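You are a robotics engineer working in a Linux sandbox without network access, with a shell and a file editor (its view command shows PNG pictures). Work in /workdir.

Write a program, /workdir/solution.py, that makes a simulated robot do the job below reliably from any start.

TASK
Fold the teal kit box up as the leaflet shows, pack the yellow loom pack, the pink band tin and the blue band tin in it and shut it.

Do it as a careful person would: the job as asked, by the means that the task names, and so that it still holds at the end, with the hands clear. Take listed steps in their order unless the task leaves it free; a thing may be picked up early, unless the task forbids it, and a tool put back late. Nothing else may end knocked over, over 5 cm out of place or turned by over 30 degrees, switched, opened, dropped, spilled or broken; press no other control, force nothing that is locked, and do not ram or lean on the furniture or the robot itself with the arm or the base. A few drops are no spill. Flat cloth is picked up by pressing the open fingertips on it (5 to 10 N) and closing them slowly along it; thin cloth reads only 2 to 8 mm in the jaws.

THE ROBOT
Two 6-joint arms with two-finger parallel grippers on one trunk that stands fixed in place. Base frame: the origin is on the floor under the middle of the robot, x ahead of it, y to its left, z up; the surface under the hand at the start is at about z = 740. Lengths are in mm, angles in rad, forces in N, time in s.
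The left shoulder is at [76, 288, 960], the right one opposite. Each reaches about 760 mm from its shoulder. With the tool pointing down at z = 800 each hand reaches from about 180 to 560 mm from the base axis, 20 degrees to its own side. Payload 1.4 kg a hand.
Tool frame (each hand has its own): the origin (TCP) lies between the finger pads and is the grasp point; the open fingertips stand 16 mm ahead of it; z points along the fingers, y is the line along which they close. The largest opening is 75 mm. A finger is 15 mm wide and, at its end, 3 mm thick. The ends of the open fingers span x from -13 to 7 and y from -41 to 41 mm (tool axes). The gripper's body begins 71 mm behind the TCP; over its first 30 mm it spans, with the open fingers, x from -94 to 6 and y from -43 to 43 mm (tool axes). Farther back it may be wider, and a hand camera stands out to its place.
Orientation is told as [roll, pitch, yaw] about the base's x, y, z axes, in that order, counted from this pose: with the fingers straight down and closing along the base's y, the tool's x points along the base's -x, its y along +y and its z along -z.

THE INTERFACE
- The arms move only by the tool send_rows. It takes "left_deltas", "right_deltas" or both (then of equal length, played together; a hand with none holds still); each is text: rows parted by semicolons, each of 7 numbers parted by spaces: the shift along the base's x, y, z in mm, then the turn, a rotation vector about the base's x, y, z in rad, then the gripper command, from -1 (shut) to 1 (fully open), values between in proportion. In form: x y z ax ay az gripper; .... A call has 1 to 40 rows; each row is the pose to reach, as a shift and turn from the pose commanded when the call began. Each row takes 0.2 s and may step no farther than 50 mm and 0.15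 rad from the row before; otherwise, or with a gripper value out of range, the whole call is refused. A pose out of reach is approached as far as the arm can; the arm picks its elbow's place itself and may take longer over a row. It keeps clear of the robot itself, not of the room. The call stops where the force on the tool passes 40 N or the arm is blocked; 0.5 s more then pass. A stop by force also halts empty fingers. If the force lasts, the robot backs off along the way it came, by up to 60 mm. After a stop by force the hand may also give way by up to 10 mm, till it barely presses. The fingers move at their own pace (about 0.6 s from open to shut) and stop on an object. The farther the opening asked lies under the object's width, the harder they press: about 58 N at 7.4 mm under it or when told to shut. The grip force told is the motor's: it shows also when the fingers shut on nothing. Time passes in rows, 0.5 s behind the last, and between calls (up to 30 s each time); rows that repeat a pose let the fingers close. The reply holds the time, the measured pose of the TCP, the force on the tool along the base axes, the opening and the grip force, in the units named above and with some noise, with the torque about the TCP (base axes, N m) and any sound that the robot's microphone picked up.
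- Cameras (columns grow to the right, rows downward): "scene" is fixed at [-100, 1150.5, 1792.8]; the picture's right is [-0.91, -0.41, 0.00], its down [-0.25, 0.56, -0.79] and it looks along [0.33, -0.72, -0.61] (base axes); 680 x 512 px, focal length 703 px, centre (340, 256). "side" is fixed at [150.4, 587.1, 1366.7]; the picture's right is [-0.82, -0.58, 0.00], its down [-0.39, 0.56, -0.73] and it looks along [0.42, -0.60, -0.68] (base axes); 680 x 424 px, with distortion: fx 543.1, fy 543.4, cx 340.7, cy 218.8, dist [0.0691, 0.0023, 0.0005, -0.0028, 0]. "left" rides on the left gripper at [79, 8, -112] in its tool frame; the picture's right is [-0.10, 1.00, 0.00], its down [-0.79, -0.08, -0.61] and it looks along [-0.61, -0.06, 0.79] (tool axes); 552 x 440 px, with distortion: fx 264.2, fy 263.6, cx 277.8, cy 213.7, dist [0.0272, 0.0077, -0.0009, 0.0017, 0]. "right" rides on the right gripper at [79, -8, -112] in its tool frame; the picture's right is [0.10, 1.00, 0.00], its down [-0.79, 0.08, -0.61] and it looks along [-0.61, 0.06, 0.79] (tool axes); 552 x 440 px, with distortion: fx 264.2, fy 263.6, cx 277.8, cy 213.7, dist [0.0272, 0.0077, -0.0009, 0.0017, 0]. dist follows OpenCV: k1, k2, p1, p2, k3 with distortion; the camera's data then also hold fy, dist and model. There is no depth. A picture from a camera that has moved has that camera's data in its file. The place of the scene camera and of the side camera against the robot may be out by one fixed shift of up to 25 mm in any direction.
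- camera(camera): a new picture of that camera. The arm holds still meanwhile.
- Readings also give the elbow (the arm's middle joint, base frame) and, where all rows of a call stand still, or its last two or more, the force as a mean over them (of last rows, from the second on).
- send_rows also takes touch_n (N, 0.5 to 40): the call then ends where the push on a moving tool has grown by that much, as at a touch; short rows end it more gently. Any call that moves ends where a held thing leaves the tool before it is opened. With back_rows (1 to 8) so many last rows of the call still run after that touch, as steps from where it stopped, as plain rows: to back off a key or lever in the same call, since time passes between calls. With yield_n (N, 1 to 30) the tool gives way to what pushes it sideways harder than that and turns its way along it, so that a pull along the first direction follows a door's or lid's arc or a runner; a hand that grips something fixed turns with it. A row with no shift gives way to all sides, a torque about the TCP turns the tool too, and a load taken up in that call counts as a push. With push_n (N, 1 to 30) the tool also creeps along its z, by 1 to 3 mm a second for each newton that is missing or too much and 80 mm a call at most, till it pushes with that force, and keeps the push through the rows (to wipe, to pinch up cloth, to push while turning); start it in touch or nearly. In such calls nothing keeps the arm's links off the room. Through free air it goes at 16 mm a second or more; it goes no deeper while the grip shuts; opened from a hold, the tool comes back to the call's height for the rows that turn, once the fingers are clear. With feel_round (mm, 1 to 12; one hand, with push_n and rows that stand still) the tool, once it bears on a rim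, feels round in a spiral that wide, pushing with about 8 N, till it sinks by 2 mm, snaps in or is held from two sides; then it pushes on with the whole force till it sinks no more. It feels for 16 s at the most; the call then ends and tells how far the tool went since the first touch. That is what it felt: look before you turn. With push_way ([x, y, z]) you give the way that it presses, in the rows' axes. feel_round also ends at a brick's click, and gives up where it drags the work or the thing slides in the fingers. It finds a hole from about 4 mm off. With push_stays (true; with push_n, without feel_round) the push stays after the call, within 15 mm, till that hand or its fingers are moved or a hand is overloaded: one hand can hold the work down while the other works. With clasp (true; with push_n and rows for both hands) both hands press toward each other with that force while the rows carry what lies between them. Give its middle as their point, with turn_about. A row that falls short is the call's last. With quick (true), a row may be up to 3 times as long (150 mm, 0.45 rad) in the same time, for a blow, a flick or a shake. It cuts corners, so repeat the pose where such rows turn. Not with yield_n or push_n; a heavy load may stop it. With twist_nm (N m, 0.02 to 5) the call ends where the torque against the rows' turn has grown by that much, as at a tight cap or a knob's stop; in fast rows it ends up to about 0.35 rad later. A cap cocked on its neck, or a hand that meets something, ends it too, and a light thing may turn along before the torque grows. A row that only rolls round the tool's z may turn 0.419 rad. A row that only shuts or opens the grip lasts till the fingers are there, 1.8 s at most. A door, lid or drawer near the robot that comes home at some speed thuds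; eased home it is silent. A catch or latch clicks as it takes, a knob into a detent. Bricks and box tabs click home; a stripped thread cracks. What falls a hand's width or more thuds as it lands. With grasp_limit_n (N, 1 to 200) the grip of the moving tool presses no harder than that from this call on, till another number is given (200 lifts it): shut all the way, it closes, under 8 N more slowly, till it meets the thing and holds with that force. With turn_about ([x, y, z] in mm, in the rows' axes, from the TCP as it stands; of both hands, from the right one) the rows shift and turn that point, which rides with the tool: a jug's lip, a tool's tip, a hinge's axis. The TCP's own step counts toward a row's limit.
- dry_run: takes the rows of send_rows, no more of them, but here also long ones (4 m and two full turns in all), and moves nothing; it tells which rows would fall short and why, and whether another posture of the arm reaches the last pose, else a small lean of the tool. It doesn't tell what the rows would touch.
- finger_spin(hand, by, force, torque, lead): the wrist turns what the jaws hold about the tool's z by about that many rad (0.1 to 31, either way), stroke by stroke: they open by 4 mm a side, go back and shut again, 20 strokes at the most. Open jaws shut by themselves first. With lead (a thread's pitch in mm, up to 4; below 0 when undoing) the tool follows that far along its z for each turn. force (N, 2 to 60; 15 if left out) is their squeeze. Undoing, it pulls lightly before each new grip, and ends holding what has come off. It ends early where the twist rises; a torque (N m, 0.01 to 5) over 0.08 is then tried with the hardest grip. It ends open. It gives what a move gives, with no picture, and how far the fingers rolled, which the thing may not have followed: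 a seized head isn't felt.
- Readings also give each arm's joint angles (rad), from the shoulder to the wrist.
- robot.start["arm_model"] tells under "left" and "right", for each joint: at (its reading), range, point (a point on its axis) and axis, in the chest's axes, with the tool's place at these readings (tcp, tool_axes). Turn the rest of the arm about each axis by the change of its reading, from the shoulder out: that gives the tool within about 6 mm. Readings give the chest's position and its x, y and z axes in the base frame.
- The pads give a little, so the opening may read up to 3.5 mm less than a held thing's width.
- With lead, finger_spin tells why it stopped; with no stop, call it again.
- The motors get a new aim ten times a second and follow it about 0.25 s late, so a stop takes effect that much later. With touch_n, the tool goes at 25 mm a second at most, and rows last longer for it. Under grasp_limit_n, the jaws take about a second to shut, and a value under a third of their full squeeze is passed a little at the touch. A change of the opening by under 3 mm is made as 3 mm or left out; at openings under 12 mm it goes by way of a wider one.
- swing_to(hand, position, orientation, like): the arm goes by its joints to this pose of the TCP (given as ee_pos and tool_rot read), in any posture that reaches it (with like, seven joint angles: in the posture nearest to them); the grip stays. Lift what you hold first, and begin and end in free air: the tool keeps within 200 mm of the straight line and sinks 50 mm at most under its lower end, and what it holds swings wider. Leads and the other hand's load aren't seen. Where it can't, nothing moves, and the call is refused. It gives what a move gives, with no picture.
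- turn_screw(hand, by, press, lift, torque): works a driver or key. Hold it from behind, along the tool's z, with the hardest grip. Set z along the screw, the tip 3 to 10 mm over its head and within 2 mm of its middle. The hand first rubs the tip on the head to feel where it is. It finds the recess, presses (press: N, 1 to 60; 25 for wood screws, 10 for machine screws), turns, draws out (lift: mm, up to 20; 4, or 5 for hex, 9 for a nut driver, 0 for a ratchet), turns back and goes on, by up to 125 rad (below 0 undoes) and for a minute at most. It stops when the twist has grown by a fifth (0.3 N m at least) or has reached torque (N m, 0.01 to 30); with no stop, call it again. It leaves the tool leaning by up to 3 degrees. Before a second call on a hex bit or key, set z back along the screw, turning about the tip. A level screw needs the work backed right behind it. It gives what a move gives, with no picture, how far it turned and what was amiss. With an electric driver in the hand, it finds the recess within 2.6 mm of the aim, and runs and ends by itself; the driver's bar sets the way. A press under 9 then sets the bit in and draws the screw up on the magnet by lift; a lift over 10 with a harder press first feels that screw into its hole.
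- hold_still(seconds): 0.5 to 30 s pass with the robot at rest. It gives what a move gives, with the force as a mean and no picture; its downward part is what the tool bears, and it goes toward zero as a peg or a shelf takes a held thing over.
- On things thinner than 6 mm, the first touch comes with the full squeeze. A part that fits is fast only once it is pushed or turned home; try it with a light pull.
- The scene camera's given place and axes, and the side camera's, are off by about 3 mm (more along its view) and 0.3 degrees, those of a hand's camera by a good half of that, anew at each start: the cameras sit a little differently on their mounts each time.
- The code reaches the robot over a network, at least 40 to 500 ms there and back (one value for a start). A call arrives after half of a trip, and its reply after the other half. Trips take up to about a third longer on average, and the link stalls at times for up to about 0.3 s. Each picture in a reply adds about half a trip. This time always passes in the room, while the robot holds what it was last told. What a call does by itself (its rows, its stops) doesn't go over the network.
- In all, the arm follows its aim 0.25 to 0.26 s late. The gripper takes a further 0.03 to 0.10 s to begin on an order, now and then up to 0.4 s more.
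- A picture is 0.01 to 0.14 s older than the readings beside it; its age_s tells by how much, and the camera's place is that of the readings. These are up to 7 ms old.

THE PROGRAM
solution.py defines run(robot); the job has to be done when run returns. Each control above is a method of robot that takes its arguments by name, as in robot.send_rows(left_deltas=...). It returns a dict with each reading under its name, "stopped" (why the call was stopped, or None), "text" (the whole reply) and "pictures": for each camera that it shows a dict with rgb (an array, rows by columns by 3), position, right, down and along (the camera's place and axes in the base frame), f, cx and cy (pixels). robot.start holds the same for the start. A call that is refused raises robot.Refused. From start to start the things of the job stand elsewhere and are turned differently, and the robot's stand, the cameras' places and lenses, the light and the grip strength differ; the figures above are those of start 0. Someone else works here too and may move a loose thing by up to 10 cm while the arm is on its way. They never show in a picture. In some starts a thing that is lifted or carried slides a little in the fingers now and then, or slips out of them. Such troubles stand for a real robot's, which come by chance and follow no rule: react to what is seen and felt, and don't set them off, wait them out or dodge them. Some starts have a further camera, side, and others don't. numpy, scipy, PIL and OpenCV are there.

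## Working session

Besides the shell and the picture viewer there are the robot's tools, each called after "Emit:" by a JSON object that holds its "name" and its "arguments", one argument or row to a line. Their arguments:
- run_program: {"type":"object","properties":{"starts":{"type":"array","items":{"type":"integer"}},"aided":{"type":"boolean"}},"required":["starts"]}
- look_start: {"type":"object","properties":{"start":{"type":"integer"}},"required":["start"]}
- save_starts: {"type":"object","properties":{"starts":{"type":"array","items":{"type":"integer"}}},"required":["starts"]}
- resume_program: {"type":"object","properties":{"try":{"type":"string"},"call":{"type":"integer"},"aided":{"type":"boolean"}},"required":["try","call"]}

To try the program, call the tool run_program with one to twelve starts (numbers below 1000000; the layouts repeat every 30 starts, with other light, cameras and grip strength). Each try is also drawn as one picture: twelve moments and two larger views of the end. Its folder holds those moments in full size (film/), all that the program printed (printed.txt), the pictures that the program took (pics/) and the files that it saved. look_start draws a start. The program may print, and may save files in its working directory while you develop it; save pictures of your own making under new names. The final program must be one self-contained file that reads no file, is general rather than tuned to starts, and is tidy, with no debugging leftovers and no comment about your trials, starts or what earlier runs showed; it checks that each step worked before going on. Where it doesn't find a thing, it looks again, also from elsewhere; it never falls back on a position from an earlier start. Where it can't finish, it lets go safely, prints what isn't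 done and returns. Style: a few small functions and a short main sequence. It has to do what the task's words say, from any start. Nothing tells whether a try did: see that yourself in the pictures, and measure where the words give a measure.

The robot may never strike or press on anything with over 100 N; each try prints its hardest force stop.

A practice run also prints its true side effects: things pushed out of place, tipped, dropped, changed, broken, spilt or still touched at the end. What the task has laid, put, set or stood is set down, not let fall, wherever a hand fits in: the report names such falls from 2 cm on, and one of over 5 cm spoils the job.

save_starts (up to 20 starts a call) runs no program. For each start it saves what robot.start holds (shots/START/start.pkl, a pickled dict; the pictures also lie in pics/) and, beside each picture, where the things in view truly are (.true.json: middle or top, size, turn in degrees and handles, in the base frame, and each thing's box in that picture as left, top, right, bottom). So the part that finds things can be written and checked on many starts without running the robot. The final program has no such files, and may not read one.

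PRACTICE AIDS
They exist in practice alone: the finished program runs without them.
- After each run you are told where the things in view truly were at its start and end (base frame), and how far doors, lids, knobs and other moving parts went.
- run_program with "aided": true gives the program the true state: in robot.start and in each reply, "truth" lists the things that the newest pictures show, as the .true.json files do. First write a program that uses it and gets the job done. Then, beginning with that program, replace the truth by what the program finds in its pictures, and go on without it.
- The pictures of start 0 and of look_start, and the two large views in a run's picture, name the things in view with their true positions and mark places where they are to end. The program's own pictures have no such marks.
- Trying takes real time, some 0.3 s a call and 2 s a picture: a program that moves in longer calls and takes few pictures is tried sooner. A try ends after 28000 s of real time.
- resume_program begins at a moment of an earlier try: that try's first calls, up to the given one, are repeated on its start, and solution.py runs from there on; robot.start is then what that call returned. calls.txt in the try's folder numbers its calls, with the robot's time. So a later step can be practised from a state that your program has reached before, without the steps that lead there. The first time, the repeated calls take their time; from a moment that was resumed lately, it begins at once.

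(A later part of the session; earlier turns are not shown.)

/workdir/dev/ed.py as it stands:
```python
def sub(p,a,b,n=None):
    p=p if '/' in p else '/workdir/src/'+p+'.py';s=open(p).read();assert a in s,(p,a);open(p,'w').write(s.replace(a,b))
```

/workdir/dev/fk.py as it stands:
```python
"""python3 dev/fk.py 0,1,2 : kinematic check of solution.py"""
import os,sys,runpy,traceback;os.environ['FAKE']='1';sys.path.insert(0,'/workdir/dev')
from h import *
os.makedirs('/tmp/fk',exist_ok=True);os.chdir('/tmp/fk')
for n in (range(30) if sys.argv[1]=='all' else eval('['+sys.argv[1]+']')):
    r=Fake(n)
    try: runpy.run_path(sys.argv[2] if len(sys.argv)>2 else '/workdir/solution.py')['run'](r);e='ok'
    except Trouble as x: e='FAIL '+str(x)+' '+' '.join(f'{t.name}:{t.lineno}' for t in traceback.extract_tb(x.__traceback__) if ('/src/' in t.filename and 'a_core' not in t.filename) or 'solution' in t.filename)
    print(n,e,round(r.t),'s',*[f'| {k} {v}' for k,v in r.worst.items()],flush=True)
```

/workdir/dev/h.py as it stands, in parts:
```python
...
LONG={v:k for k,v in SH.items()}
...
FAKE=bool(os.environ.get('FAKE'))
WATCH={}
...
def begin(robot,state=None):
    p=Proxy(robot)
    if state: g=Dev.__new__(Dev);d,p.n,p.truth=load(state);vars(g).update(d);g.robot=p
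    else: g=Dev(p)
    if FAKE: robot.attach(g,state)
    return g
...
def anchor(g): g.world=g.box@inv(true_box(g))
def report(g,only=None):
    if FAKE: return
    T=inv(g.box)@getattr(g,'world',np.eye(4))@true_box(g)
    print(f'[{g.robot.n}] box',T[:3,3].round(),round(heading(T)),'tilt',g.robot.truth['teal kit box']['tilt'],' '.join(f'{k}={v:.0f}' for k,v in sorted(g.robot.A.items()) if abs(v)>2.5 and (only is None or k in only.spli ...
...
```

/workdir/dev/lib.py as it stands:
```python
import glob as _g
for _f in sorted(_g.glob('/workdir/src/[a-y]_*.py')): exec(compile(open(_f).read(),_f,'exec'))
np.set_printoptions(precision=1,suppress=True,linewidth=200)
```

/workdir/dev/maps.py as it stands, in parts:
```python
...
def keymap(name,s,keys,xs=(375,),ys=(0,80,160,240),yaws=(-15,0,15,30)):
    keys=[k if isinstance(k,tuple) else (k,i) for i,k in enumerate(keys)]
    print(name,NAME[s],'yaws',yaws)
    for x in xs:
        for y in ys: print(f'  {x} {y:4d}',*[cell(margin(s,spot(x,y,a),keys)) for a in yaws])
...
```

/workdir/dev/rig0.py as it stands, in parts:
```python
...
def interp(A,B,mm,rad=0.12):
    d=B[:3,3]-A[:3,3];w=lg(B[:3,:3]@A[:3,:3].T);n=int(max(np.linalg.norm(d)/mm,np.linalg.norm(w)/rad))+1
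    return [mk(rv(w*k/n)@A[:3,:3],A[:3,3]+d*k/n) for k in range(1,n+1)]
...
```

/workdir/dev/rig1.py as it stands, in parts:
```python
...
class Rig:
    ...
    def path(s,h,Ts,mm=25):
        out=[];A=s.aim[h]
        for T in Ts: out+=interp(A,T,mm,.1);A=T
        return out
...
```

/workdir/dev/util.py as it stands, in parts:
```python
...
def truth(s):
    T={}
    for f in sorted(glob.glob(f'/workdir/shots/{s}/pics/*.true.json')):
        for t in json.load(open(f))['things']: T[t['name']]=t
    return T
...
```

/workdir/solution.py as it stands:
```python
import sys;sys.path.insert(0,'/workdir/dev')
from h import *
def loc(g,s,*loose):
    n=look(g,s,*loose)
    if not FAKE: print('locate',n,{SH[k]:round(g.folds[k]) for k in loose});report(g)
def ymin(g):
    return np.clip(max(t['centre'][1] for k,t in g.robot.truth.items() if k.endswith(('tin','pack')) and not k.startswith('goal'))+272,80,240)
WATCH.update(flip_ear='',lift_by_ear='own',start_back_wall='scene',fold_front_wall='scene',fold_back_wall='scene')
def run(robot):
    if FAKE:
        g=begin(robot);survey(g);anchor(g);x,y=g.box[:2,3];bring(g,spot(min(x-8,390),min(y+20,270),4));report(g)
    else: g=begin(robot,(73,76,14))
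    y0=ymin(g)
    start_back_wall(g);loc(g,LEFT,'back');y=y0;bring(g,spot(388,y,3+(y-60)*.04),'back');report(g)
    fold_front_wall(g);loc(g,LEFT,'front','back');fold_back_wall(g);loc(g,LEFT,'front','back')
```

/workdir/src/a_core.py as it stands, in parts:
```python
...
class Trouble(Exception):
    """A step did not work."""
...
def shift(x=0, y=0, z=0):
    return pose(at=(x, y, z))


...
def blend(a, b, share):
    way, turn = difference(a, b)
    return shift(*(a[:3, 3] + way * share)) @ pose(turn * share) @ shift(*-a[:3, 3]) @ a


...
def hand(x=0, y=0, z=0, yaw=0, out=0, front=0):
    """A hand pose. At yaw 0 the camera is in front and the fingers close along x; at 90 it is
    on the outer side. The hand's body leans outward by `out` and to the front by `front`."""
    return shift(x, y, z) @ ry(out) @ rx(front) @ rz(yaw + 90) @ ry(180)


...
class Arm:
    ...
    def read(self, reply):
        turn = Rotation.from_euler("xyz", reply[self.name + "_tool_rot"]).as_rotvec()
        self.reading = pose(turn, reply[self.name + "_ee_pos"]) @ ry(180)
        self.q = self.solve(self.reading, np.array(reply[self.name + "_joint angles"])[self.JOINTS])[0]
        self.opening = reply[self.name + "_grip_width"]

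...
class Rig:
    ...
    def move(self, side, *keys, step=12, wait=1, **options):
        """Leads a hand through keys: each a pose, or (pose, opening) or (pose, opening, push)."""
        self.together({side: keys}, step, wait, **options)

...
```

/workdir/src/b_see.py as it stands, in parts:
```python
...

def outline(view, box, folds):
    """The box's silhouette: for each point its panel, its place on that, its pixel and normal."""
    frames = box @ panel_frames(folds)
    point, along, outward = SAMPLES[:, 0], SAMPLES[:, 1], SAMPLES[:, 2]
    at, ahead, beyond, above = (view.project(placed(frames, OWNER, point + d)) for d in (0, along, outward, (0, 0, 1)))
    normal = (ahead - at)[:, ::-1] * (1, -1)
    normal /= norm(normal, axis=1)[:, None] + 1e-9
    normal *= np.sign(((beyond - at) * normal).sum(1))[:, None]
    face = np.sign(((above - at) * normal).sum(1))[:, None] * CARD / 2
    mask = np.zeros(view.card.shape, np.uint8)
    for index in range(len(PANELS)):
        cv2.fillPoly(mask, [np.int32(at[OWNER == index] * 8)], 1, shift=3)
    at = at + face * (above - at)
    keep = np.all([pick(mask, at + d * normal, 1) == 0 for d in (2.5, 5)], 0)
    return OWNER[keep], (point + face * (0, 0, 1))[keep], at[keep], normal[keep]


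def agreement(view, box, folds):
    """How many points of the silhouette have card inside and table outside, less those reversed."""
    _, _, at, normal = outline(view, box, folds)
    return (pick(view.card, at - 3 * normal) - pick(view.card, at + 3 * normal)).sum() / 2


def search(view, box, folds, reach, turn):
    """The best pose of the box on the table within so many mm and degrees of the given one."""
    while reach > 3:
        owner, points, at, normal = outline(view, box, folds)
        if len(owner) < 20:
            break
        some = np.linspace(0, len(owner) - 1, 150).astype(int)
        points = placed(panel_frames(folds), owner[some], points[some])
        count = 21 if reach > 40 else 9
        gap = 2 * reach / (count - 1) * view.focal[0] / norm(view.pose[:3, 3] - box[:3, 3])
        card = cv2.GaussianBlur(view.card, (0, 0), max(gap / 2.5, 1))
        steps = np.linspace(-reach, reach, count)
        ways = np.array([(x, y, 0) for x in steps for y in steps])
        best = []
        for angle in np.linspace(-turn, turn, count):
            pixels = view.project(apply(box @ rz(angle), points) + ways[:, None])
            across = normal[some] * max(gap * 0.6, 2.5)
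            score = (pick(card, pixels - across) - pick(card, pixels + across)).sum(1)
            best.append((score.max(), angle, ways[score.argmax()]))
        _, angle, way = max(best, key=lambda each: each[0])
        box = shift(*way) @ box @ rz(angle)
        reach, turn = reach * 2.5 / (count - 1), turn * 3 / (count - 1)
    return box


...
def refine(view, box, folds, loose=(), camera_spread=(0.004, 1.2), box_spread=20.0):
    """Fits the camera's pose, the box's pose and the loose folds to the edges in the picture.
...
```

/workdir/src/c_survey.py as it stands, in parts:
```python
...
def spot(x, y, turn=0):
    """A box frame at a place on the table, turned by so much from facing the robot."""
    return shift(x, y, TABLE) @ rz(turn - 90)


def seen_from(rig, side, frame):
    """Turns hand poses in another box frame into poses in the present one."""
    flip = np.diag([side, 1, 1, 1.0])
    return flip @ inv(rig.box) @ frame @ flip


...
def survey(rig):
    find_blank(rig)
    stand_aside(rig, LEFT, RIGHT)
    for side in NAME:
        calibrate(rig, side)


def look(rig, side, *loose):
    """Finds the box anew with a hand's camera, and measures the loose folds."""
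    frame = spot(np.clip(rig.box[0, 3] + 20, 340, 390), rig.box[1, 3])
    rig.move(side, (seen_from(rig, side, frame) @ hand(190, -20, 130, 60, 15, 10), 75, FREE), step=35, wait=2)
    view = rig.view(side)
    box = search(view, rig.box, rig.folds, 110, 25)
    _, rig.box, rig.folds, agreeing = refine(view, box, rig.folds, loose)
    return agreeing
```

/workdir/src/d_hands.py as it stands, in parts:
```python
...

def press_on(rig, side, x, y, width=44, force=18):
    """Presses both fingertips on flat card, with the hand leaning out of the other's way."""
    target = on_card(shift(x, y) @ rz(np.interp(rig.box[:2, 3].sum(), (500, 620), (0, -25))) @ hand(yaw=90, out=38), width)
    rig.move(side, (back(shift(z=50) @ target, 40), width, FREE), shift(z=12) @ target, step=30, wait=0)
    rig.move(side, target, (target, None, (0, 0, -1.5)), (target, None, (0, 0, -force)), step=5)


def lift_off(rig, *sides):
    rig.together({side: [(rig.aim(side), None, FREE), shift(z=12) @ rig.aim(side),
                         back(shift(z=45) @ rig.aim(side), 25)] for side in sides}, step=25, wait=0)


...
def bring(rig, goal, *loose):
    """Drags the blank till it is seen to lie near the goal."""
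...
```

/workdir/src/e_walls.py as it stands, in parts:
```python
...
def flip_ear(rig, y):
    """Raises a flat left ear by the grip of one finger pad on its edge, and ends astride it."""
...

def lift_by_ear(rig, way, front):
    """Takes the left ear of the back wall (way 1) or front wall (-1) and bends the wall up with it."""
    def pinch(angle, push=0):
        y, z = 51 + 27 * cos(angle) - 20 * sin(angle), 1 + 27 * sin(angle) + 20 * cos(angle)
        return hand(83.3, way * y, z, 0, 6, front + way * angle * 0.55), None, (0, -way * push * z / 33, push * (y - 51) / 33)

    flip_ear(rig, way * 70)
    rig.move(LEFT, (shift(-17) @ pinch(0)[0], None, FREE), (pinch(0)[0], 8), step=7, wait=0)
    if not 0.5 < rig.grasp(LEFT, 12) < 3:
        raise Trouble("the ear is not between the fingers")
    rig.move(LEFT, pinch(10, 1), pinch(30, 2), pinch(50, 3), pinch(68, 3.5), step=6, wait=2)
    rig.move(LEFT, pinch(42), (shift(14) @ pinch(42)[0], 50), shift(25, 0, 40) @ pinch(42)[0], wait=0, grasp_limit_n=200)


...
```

View /workdir/pics/a.png

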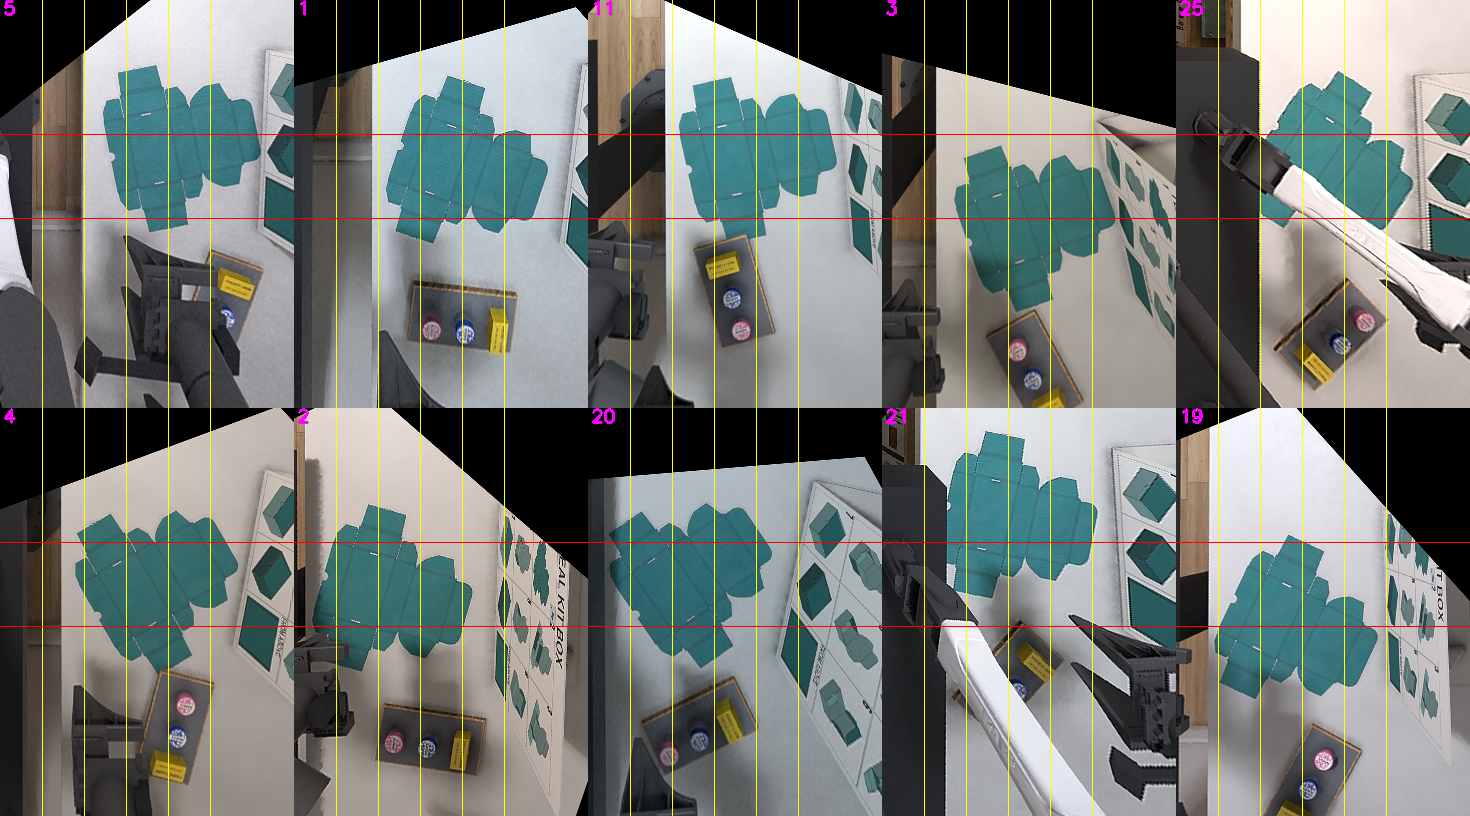

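```bash
cd /workdir && for r in 032 033 034 041 044 045 046; do echo "== $r"; grep -v '^import\|^from' runs/$r*/solution.py | cut -c1-330; grep -a "bw" runs/$r*/printed.txt | sed "s/'[lr][a-z]*': [-0-9.]*,\? \?//g" | cut -c1-110 | head -7; done
```

```text
== 032
def run(robot):
    g=Rig(robot,(30,148));h='left';r='right';fake=getattr(type(robot),'fake',0)
    keys(g,r,[(g.aim[r],None,[0,0,-18])])
    front(g)
    if not fake: g.rebase()
    ear(g,-1,-1);ear(g,-1,1,70)
[153] box [0. 0. 1.] [ 0.  0. -1.] tilt 0 {'fw': 46.9, 'bw': 70.4, }
[155] box [-2.  4.  1.] [ 0.  0. -3.] tilt 0 {'fw': 58.0, 'bw': 70.3, }
[157] box [-2.  5.  1.] [ 0.  0. -4.] tilt 0 {'fw': 63.8, 'bw': 70.2, }
[159] box [-2.  5.  1.] [ 0.  0. -4.] tilt 0 {'fw': 85.7, 'bw': 70.2, }
[162] box [-2.  5.  1.] [ 0.  0. -4.] tilt 0 {'fw': 140.3, 'bw': 70.2, }
[165] box [-3.  5.  1.] [ 0.  0. -4.] tilt 0 {'fw': 74.0, 'bw': 70.1, }
[168] box [0. 0. 1.] [0. 0. 0.] tilt 0 {'bw': 70.1, }
== 033
def run(robot):
    g=Rig(robot,(32,181));h='left';r='right';fake=getattr(type(robot),'fake',0)
    keys(g,h,[P(-200,10,90,-20,25,-10)],30,0)
    flap(g,-1);roll(g,-1)
[187] box [0. 0. 1.] [0. 0. 0.] tilt 0 {'bw': 64.4}
[189] box [0. 0. 1.] [0. 0. 0.] tilt 0 {'bw': 64.4, }
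[193] box [0. 0. 1.] [0. 0. 0.] tilt 0 {'bw': 64.4}
[195] box [0. 0. 1.] [0. 0. 0.] tilt 0 {'bw': 64.4, }
[199] box [0. 0. 1.] [0. 0. 0.] tilt 0 {'bw': 64.4, }
[202] box [0. 0. 1.] [0. 0. 0.] tilt 0 {'bw': 64.4, }
[205] box [0. 0. 1.] [0. 0. 0.] tilt 0 {'bw': 64.4, 'fw': 67.0, }
== 034
def run(robot):
    g=Rig(robot,(32,181));h='left';r='right';fake=getattr(type(robot),'fake',0)
    keys(g,h,[P(-200,10,90,-20,25,-10)],30,0)
    flap(g,-1);roll(g,-1)
[187] box [0. 0. 1.] [0. 0. 0.] tilt 0 {'bw': 64.4}
[192] box [1.  0.1 1. ] [0. 0. 0.] tilt 0 {'bw': 64.4}
[197] box [1.  0.1 1. ] [0. 0. 0.] tilt 0 {'bw': 64.4, }
[200] box [1.  0.1 1. ] [0. 0. 0.] tilt 0 {'bw': 64.4, 'fw': 67.0, }
[202] box [1.  0.1 1. ] [0. 0. 0.] tilt 0 {'bw': 64.4, 'fw': 67.0, }
[205] box [1.  0.1 1. ] [0. 0. 0.] tilt 0 {'bw': 64.4}
[207] box [1.  0.1 1. ] [0. 0. 0.] tilt 0 {'bw': 64.4, }
== 041
def run(robot):
    g=Rig(robot,(29,142));h='left';r='right';fake=getattr(type(robot),'fake',0)
    keys(g,r,[lean(1,190,0,110,45,70)],30,0)
    hold(g,1,155,0,roll=0,yaw=70,f=20);g.see(r)
    c=lambda x,y,z:lean(-1,x,y,z,40,70)
    for y,z,f in((20,24,3),(16,18,6),(13,14,10),(12,12,16),(11,10,22)):
        keys(g,h,[(c(-50,y,z),None,[0,0,-f])],5);g.say(h);g.see(r)
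    keys(g,h,[(c(-50,16,18),None,[0,0,-3]),(c(-50,22,24),None,O),c(-50,34,32),c(-50,48,36),c(-60,64,36)],6);g.see(r,'scene')
    keys(g,h,[c(-100,70,70),c(-180,60,110)],20);g.see(h,'scene')
[148] box [-0.5 12.5  1. ] [0. 0. 2.] tilt 0 {'bw': 141.2, }
[150] box [-0.5 12.5  1. ] [0. 0. 2.] tilt 0 {'bw': 145.8, }
[152] box [-0.5 12.5  1. ] [0. 0. 2.] tilt 0 {'bw': 150.5, }
[154] box [-0.5 12.5  1. ] [0. 0. 2.] tilt 0 {'bw': 152.8, }
[156] box [-0.5 12.5  1. ] [0. 0. 2.] tilt 0 {'bw': 156.6, }
[158] box [-0.5 12.5  1. ] [0. 0. 2.] tilt 0 {'bw': 163.3, }
[161] box [-0.5 12.5  1. ] [0. 0. 2.] tilt 0 {'bw': 120.8, }
== 044
def run(robot):
    g=Rig(robot,(41,164));h='left';r='right';fake=getattr(type(robot),'fake',0)
    g.rebase()
    keys(g,h,[lean(-1,-200,-60,110,25,80)],30,0)
    unhold(g,1);hold2(g,1,140,0,w=70)
    B=mk(rv([0,0,-np.pi/2]),[362,80,740]);slide(g,1,inv(g.B)@B)
    front(g,x=0)
    unhold(g,1);g.see('scene');g.rebase();hold2(g,1,60,0,w=50,pitch=45)
    ear(g,-1,-1);ear(g,-1,1)
[170] box [ -0.7 -49.2   1. ] [0. 0. 2.] tilt 0 {'bw': 100.6}
[175] box [-0.1  1.   1. ] [0. 0. 0.] tilt 0 {'fw': 83.9, 'bw': 101.0, 'tf': -0.9}
[177] box [-0.1  1.   1. ] [0. 0. 0.] tilt 0 {'fw': 132.6, 'bw': 101.0, }
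[179] box [-0.1  1.   1. ] [0. 0. 0.] tilt 0 {'fw': 143.3, 'bw': 101.0, }
[181] box [-0.1  1.   1. ] [0. 0. 0.] tilt 0 {'fw': 148.7, 'bw': 100.3, }
[184] box [-0.1  1.   1. ] [0. 0. 0.] tilt 0 {'fw': 81.3, 'tf': -0.9, 'bw': 100.3, }
[186] box [-0.9 -2.   1. ] [ 0.  0. -1.] tilt 0 {'fw': 81.3, 'tf': -0.9, 'bw': 97.6, }
== 045
def run(robot):
    g=Rig(robot,(44,186));h='left';r='right';fake=getattr(type(robot),'fake',0)
    g.rebase();will(g,fw=81,bw=97,lbe=-29,rbe=-36,lfe=-3,rfe=-3)
    keys(g,h,[lean(-1,-170,-60,110,20,80),P(-190,-60,130),Q(-190,-60,110,80,-20)],30,0)
    keys(g,r,[lean(1,190,-30,110,20,80),P(190,-30,130),Q(190,-30,110,-55,20)],30,0)
    hold2(g,1,62,-8,0,-55,30,-14)
    ear(g,-1,-1);ear(g,-1,1)
[192] box [0. 0. 1.] [0. 0. 0.] tilt 0 bw=98 fw=81 lfe=-3 rbe=-37 rfe=-3
[194] box [0. 0. 1.] [0. 0. 0.] tilt 0 bw=98 fw=75 lbe=-29 lfe=150 rbe=-37 rfe=-3
[196] box [0. 0. 1.] [0. 0. 0.] tilt 0 bw=98 fw=75 lfe=77 rbe=-37 rfe=-3
[198] box [0. 0. 1.] [0. 0. 0.] tilt 0 bw=98 fw=75 lbe=-29 rbe=-37 rfe=-3
== 046
def run(robot):
    g=Rig(robot,(45,196));h='left';r='right';fake=getattr(type(robot),'fake',0)
    g.rebase();will(g,'l bw',fw=75,bw=97,lbe=-29,rbe=-36,lfe=77,rfe=-3)
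    c=lambda x,y,z:Q(x,y,z,80,-20,-25)
    keys(g,h,[c(-120,0,75),c(-40,10,70),c(-40,40,42),c(-40,62,42)],15);g.see(h)
    keys(g,h,[c(-40,10,70),c(-160,0,75)],15);g.see(h);will(g,bw=87)
    unhold(g,1);will(g,'fw')
    keys(g,r,[Q(130,-60,110,0,15),Q(110,-60,100,80,25),(Q(80,-58,70,90,35),45),Q(50,-58,18,90,35)],25,0)
    keys(g,r,[(Q(50,-51,18,90,35),0),Q(50,-51,18,90,35),Q(50,-51,18,90,35),(Q(50,-51,18,90,35),None,[0,0,-15])],8);g.say(r);g.see(h);will(g,fw=90);g.rebase()
    ear(g,-1,1)
[198] box [0. 0. 1.] [0. 0. 0.] tilt 0 bw=82 fw=75 lbe=-29 rbe=-37 rfe=-3
[200] box [0. 0. 1.] [0. 0. 0.] tilt 0 bw=82 fw=75 lfe=77 rbe=-37 rfe=-3
[206] box [0. 0. 1.] [0. 0. 0.] tilt 0 bw=83 fw=91 lbe=-29 rfe=-3
[210] box [0. 0. 1.] [0. 0. 0.] tilt 0 bw=87 fw=91 lbe=132 lfe=77 rfe=-3
```

```bash
cd /workdir && cat > /tmp/a.py <<'E'
import sys;sys.path.insert(0,'/workdir/dev')
from maps import *
for f in(-10,-20,-30):
    keymap(f'pinch {f}',LEFT,[hand(83,78,21,0,6,f)],xs=(270,310,340,365),ys=(20,150,280),yaws=(-5,4,12))
keymap('end',LEFT,[hand(83,40,35,0,6,52)],xs=(388,413),ys=(80,160,240),yaws=(0,10))
E
python3 /tmp/a.py
```

```text
pinch -10 left yaws (-5, 4, 12)
  270   20   37(4:0  )       42(4:0  )       47(4:0  )    
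  270  150   41(4:0  )       44(4:0  )       47(4:0  )    
  270  280   38(4:0  )       40(4:0  )       42(4:0  )    
  310   20   30(4:0  )       36(4:0  )       41(4:0  )    
  310  150   34(4:0  )       38(4:0  )       42(4:0  )    
  310  280   32(4:0  )       34(4:0  )       37(4:0  )    
  340   20   23(4:0  )       30(4:0  )       36(4:0  )    
  340  150   28(4:0  )       33(4:0  )       37(4:0  )    
  340  280   27(4:0  )       29(4:0  )       32(4:0  )    
  365   20   15(4:0  )       24(4:0  )       31(4:0  )    
  365  150   23(4:0  )       28(4:0  )       33(4:0  )    
  365  280   21(4:0  )       24(4:0  )       27(4:0  )    
pinch -20 left yaws (-5, 4, 12)
  270   20   22(4:0  )       29(4:0  )       35(4:0  )    
  270  150   27(4:0  )       31(4:0  )       35(4:0  )    
  270  280   26(4:0  )       27(4:0  )       29(4:0  )    
  310   20   12(4:0  )       21(4:0  )       28(4:0  )    
  310  150   19(4:0  )       24(4:0  )       28(4:0  )    
  310  280   18(4:0  )       20(4:0  )       23(4:0  )    
  340   20   -1(4:0  )       13(4:0  )       21(4:0  )    
  340  150   11(4:0  )       17(4:0  )       22(4:0  )    
  340  280   10(4:0  )       13(4:0  )       16(4:0  )    
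  365   20  -99(x:0  )        2(4:0  )       14(4:0  )    
  365  150    1(4:0  )       10(4:0  )       16(4:0  )    
  365  280    0(4:0  )        5(4:0  )       10(4:0  )    
pinch -30 left yaws (-5, 4, 12)
  270   20    6(4:0  )       15(4:0  )       23(4:0  )    
  270  150   13(4:0  )       18(4:0  )       22(4:0  )    
  270  280   12(4:0  )       14(4:0  )       16(4:0  )    
  310   20  -99(x:0  )        3(4:0  )       13(4:0  )    
  310  150    2(4:0  )        8(4:0  )       14(4:0  )    
  310  280    1(4:0  )        4(4:0  )        8(4:0  )    
  340   20  -99(x:0  )      -99(x:0  )        4(4:0  )    
  340  150  -18(4:0  )       -2(4:0  )        6(4:0  )    
  340  280  -16(4:0  )       -7(4:0  )       -1(4:0  )    
  365   20  -99(x:0  )      -99(x:0  )      -99(x:0  )    
  365  150  -99(x:0  )      -99(x:0  )       -3(4:0  )    
  365  280  -99(x:0  )      -99(x:0  )      -99(x:0  )    
end left yaws (0, 10)
  388   80   27(3:0  )       26(3:0  )    
  388  160   21(3:0  )       18(3:0  )    
  388  240   21(3:0  )       17(3:0  )    
  413   80   33(3:0  )       32(3:0  )    
  413  160   27(3:0  )       24(3:0  )    
  413  240   27(3:0  )       23(3:0  )    
```

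```bash
cd /workdir && python3 - <<'E'
import sys;sys.path.insert(0,'/workdir/dev')
from ed import sub
s=open('src/e_walls.py').read()
a=s.index('def lift_by_ear')
s=s[:a]+'''def lift_by_ear(rig, way, first, last, goal):
    """Pinches the left ear of the back wall (way 1) or front wall (-1) and bends the wall up with it,
    as the hand's lean goes from `first` to `last`. The box is taken along to `goal`."""
    grip, crease = hand(83.3, way * 77, 22, 0, 6, first), shift(0, way * 51, CARD / 2)

    def turned(share):
        return crease @ rx((last - first) * share) @ inv(crease) @ grip

    flip_ear(rig, way * 70)
    rig.move(LEFT, (shift(-15) @ grip, None, FREE), (grip, 4), (grip, 0), step=7, wait=2)
    if not 0.5 < rig.arms[LEFT].opening < 3:
        raise Trouble("the ear is not between the fingers")
    if way > 0:
        lift_off(rig, RIGHT)
    keys = [seen_from(rig, LEFT, blend(rig.box, goal, share ** 2)) @ turned(share) for share in np.linspace(0, 1, 8)]
    rig.move(LEFT, *keys, wait=2)
    rig.box = goal
    rig.move(LEFT, turned(0.75), turned(0.55), (shift(14) @ turned(0.55), 50), shift(25, 0, 45) @ turned(0.55), wait=0)
    rig.folds.update({"back" if way > 0 else "front": abs(last - first) / 2, (("back" if way > 0 else "front") + " ear", LEFT): 45})


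def start_back_wall(rig, goal):
    """Bends the back wall up far enough for the lid to clear the leaflet, and takes the box to `goal`."""
    press_on(rig, RIGHT, 66, 0)
    lift_by_ear(rig, 1, np.interp(rig.box[0, 3], (270, 365), (-28, -13)), 52, goal)


def fold_front_wall(rig):
    """Bends the front wall far enough over for it to spring back to upright."""
    def pad(angle, front, push, radius=38, under=-1):
        place = hand(40, -51 - radius * cos(angle), radius * sin(angle) - under, 90, 18, front)
        return place @ shift(0, -18), 36, push

    lift_by_ear(rig, -1, 12, -30, rig.box)
    start = pad(15, 16, FREE, 62, 11)
    rig.move(LEFT, (shift(z=55) @ start[0], 36), start, step=20, wait=0)
    rig.move(LEFT, *[pad(angle, 16, (0, 1.5, 0), 49, 10) for angle in (18, 30, 45, 60, 72)], pad(90, 12, (0, 2, 0)),
             pad(110, 12, (0, 2.5, -1)), pad(130, 8, (0, 2.5, -2.5)), pad(145, 8, (0, 2.5, -6)), pad(157, 8, (0, 2.5, -12)), step=7)
    rig.move(LEFT, pad(140, 8, (0, 1, -2)), pad(120, 8, FREE), pad(100, 10, FREE), pad(75, 12, FREE),
             shift(0, 0, 45) @ pad(70, 12, FREE)[0], step=12, wait=0)
    rig.folds.update({"front": 87, ("front ear", LEFT): 0})


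def fold_back_wall(rig):
    """The same for the back wall, with a fingertip from behind; the lid goes over with it."""
    def finger(x, y, z, push=FREE):
        return hand(x, y, z, 0, *(np.interp(x, (70, 130, 180), leans) for leans in ((50, 48, 35), (5, 12, 20)))), 0, push

    def behind(angle, push=FREE):
        return finger(66, 57 + 38 * cos(angle), 38 * sin(angle) + 3, push)

    rig.move(LEFT, finger(175, 70, 60), finger(150, 88, 7), step=25, wait=0)
    rig.move(LEFT, finger(95, 88, 6), finger(72, 85, 12, (-0.5, 0, 0.5)), finger(70, 70, 24, (0, -1, 0.5)), step=8)
    rig.move(LEFT, behind(90, (0, -1.5, 0)),
             behind(110, (0, -2.5, -1)), behind(130, (0, -2.5, -2.5)), behind(145, (0, -2.5, -6)),
             behind(157, (0, -2.5, -12)), step=8)
    rig.move(LEFT, behind(140, (0, -1, -2)), behind(120), behind(100), behind(75), finger(75, 85, 30), finger(150, 100, 40),
             step=12, wait=0)
    rig.folds.update({"back": 87, ("back ear", LEFT): 0})
'''
open('src/e_walls.py','w').write(s)
sub('d_hands','x, y, width=44, force=18','x, y, width=64, force=18')
sub('b_see','''def outline(view, box, folds):
    """The box's silhouette: for each point its panel, its place on that, its pixel and normal."""
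''','''def beyond(name, folds):
    """Whether a panel moves with one of these folds."""
    return name is not None and (name in folds or beyond(PANELS[name][0], folds))


def outline(view, box, folds, without=()):
    """The box's silhouette: for each point its panel, its place on that, its pixel and normal."""
    shown = np.array([not beyond(name, without) for name in PANELS])
''')
sub('b_see','at, ahead, beyond, above','at, ahead, outside, above')
sub('b_see','((beyond - at)','((outside - at)')
sub('b_see','for index in range(len(PANELS)):\n        cv2.fillPoly(mask','for index in np.flatnonzero(shown):\n        cv2.fillPoly(mask')
sub('b_see','for d in (2.5, 5)], 0)','for d in (2.5, 5)], 0) & shown[OWNER]')
sub('b_see','def search(view, box, folds, reach, turn):','def search(view, box, folds, reach, turn, without=()):')
sub('b_see','''        owner, points, at, normal = outline(view, box, folds)
        if len''','''        owner, points, at, normal = outline(view, box, folds, without)
        if len''')
sub('c_survey','''    box = search(view, rig.box, rig.folds, 110, 25)
    _, rig.box, rig.folds, agreeing = refine(view, box, rig.folds, loose)
''','''    box = search(view, rig.box, rig.folds, 110, 25, without=loose)
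    for name in loose:
        rig.folds[name] = max(range(-40, 140, 2), key=lambda angle: agreement(view, box, {**rig.folds, name: angle}))
    _, rig.box, rig.folds, agreeing = refine(view, box, rig.folds, loose)
''')
E
cat > solution.py <<'E'
import sys;sys.path.insert(0,'/workdir/dev')
from h import *
def loc(g,s,*loose):
    n=look(g,s,*[LONG[k] for k in loose])
    if not FAKE: print('locate',n,{k:round(g.folds[LONG[k]]) for k in loose});report(g)
def ymin(g):
    return np.clip(max(t['centre'][1] for k,t in g.robot.truth.items() if k.endswith(('tin','pack')) and not k.startswith('goal'))+272,80,240)
WATCH.update(lift_by_ear='own',fold_front_wall='scene',fold_back_wall='scene')
def run(robot):
    if FAKE: g=begin(robot);survey(g);anchor(g)
    else: g=begin(robot,(73,76,14))
    x,y=g.box[:2,3];bring(g,spot(max(min(x-8,330),x-85),min(y+20,270),9));report(g)
    y=ymin(g);start_back_wall(g,spot(max(388,x-35),y,3+(y-60)*.04));loc(g,LEFT,'bw','lbe')
    press_on(g,RIGHT,160,0)
    fold_front_wall(g);loc(g,LEFT,'fw','bw');fold_back_wall(g);lift_off(g,RIGHT);loc(g,LEFT,'fw','bw','lfe','lbe')
E
python3 dev/fk.py all 2>&1 | cut -c1-360
```

```text
0 ok 176 s
1 ok 177 s
2 ok 177 s
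3 ok 175 s
4 ok 177 s
5 ok 176 s
6 ok 176 s
7 ok 178 s | lift_by_ear:49l arms-27 | lift_by_ear:51l arms-19
8 ok 177 s | lift_by_ear:49l arms18 | lift_by_ear:51l arms19
9 ok 176 s
10 ok 178 s | lift_by_ear:49l arms6 | lift_by_ear:51l arms17
11 ok 176 s
12 ok 175 s
13 ok 177 s
14 ok 178 s
15 ok 176 s
16 ok 176 s
17 ok 175 s
18 ok 177 s
19 ok 176 s
20 ok 176 s
21 ok 177 s
22 ok 176 s | lift_by_ear:49l arms24
23 ok 177 s
24 ok 177 s
25 ok 179 s | lift_by_ear:49l arms8 | lift_by_ear:51l arms9
26 ok 177 s
27 ok 176 s
28 ok 176 s
29 ok 175 s
```

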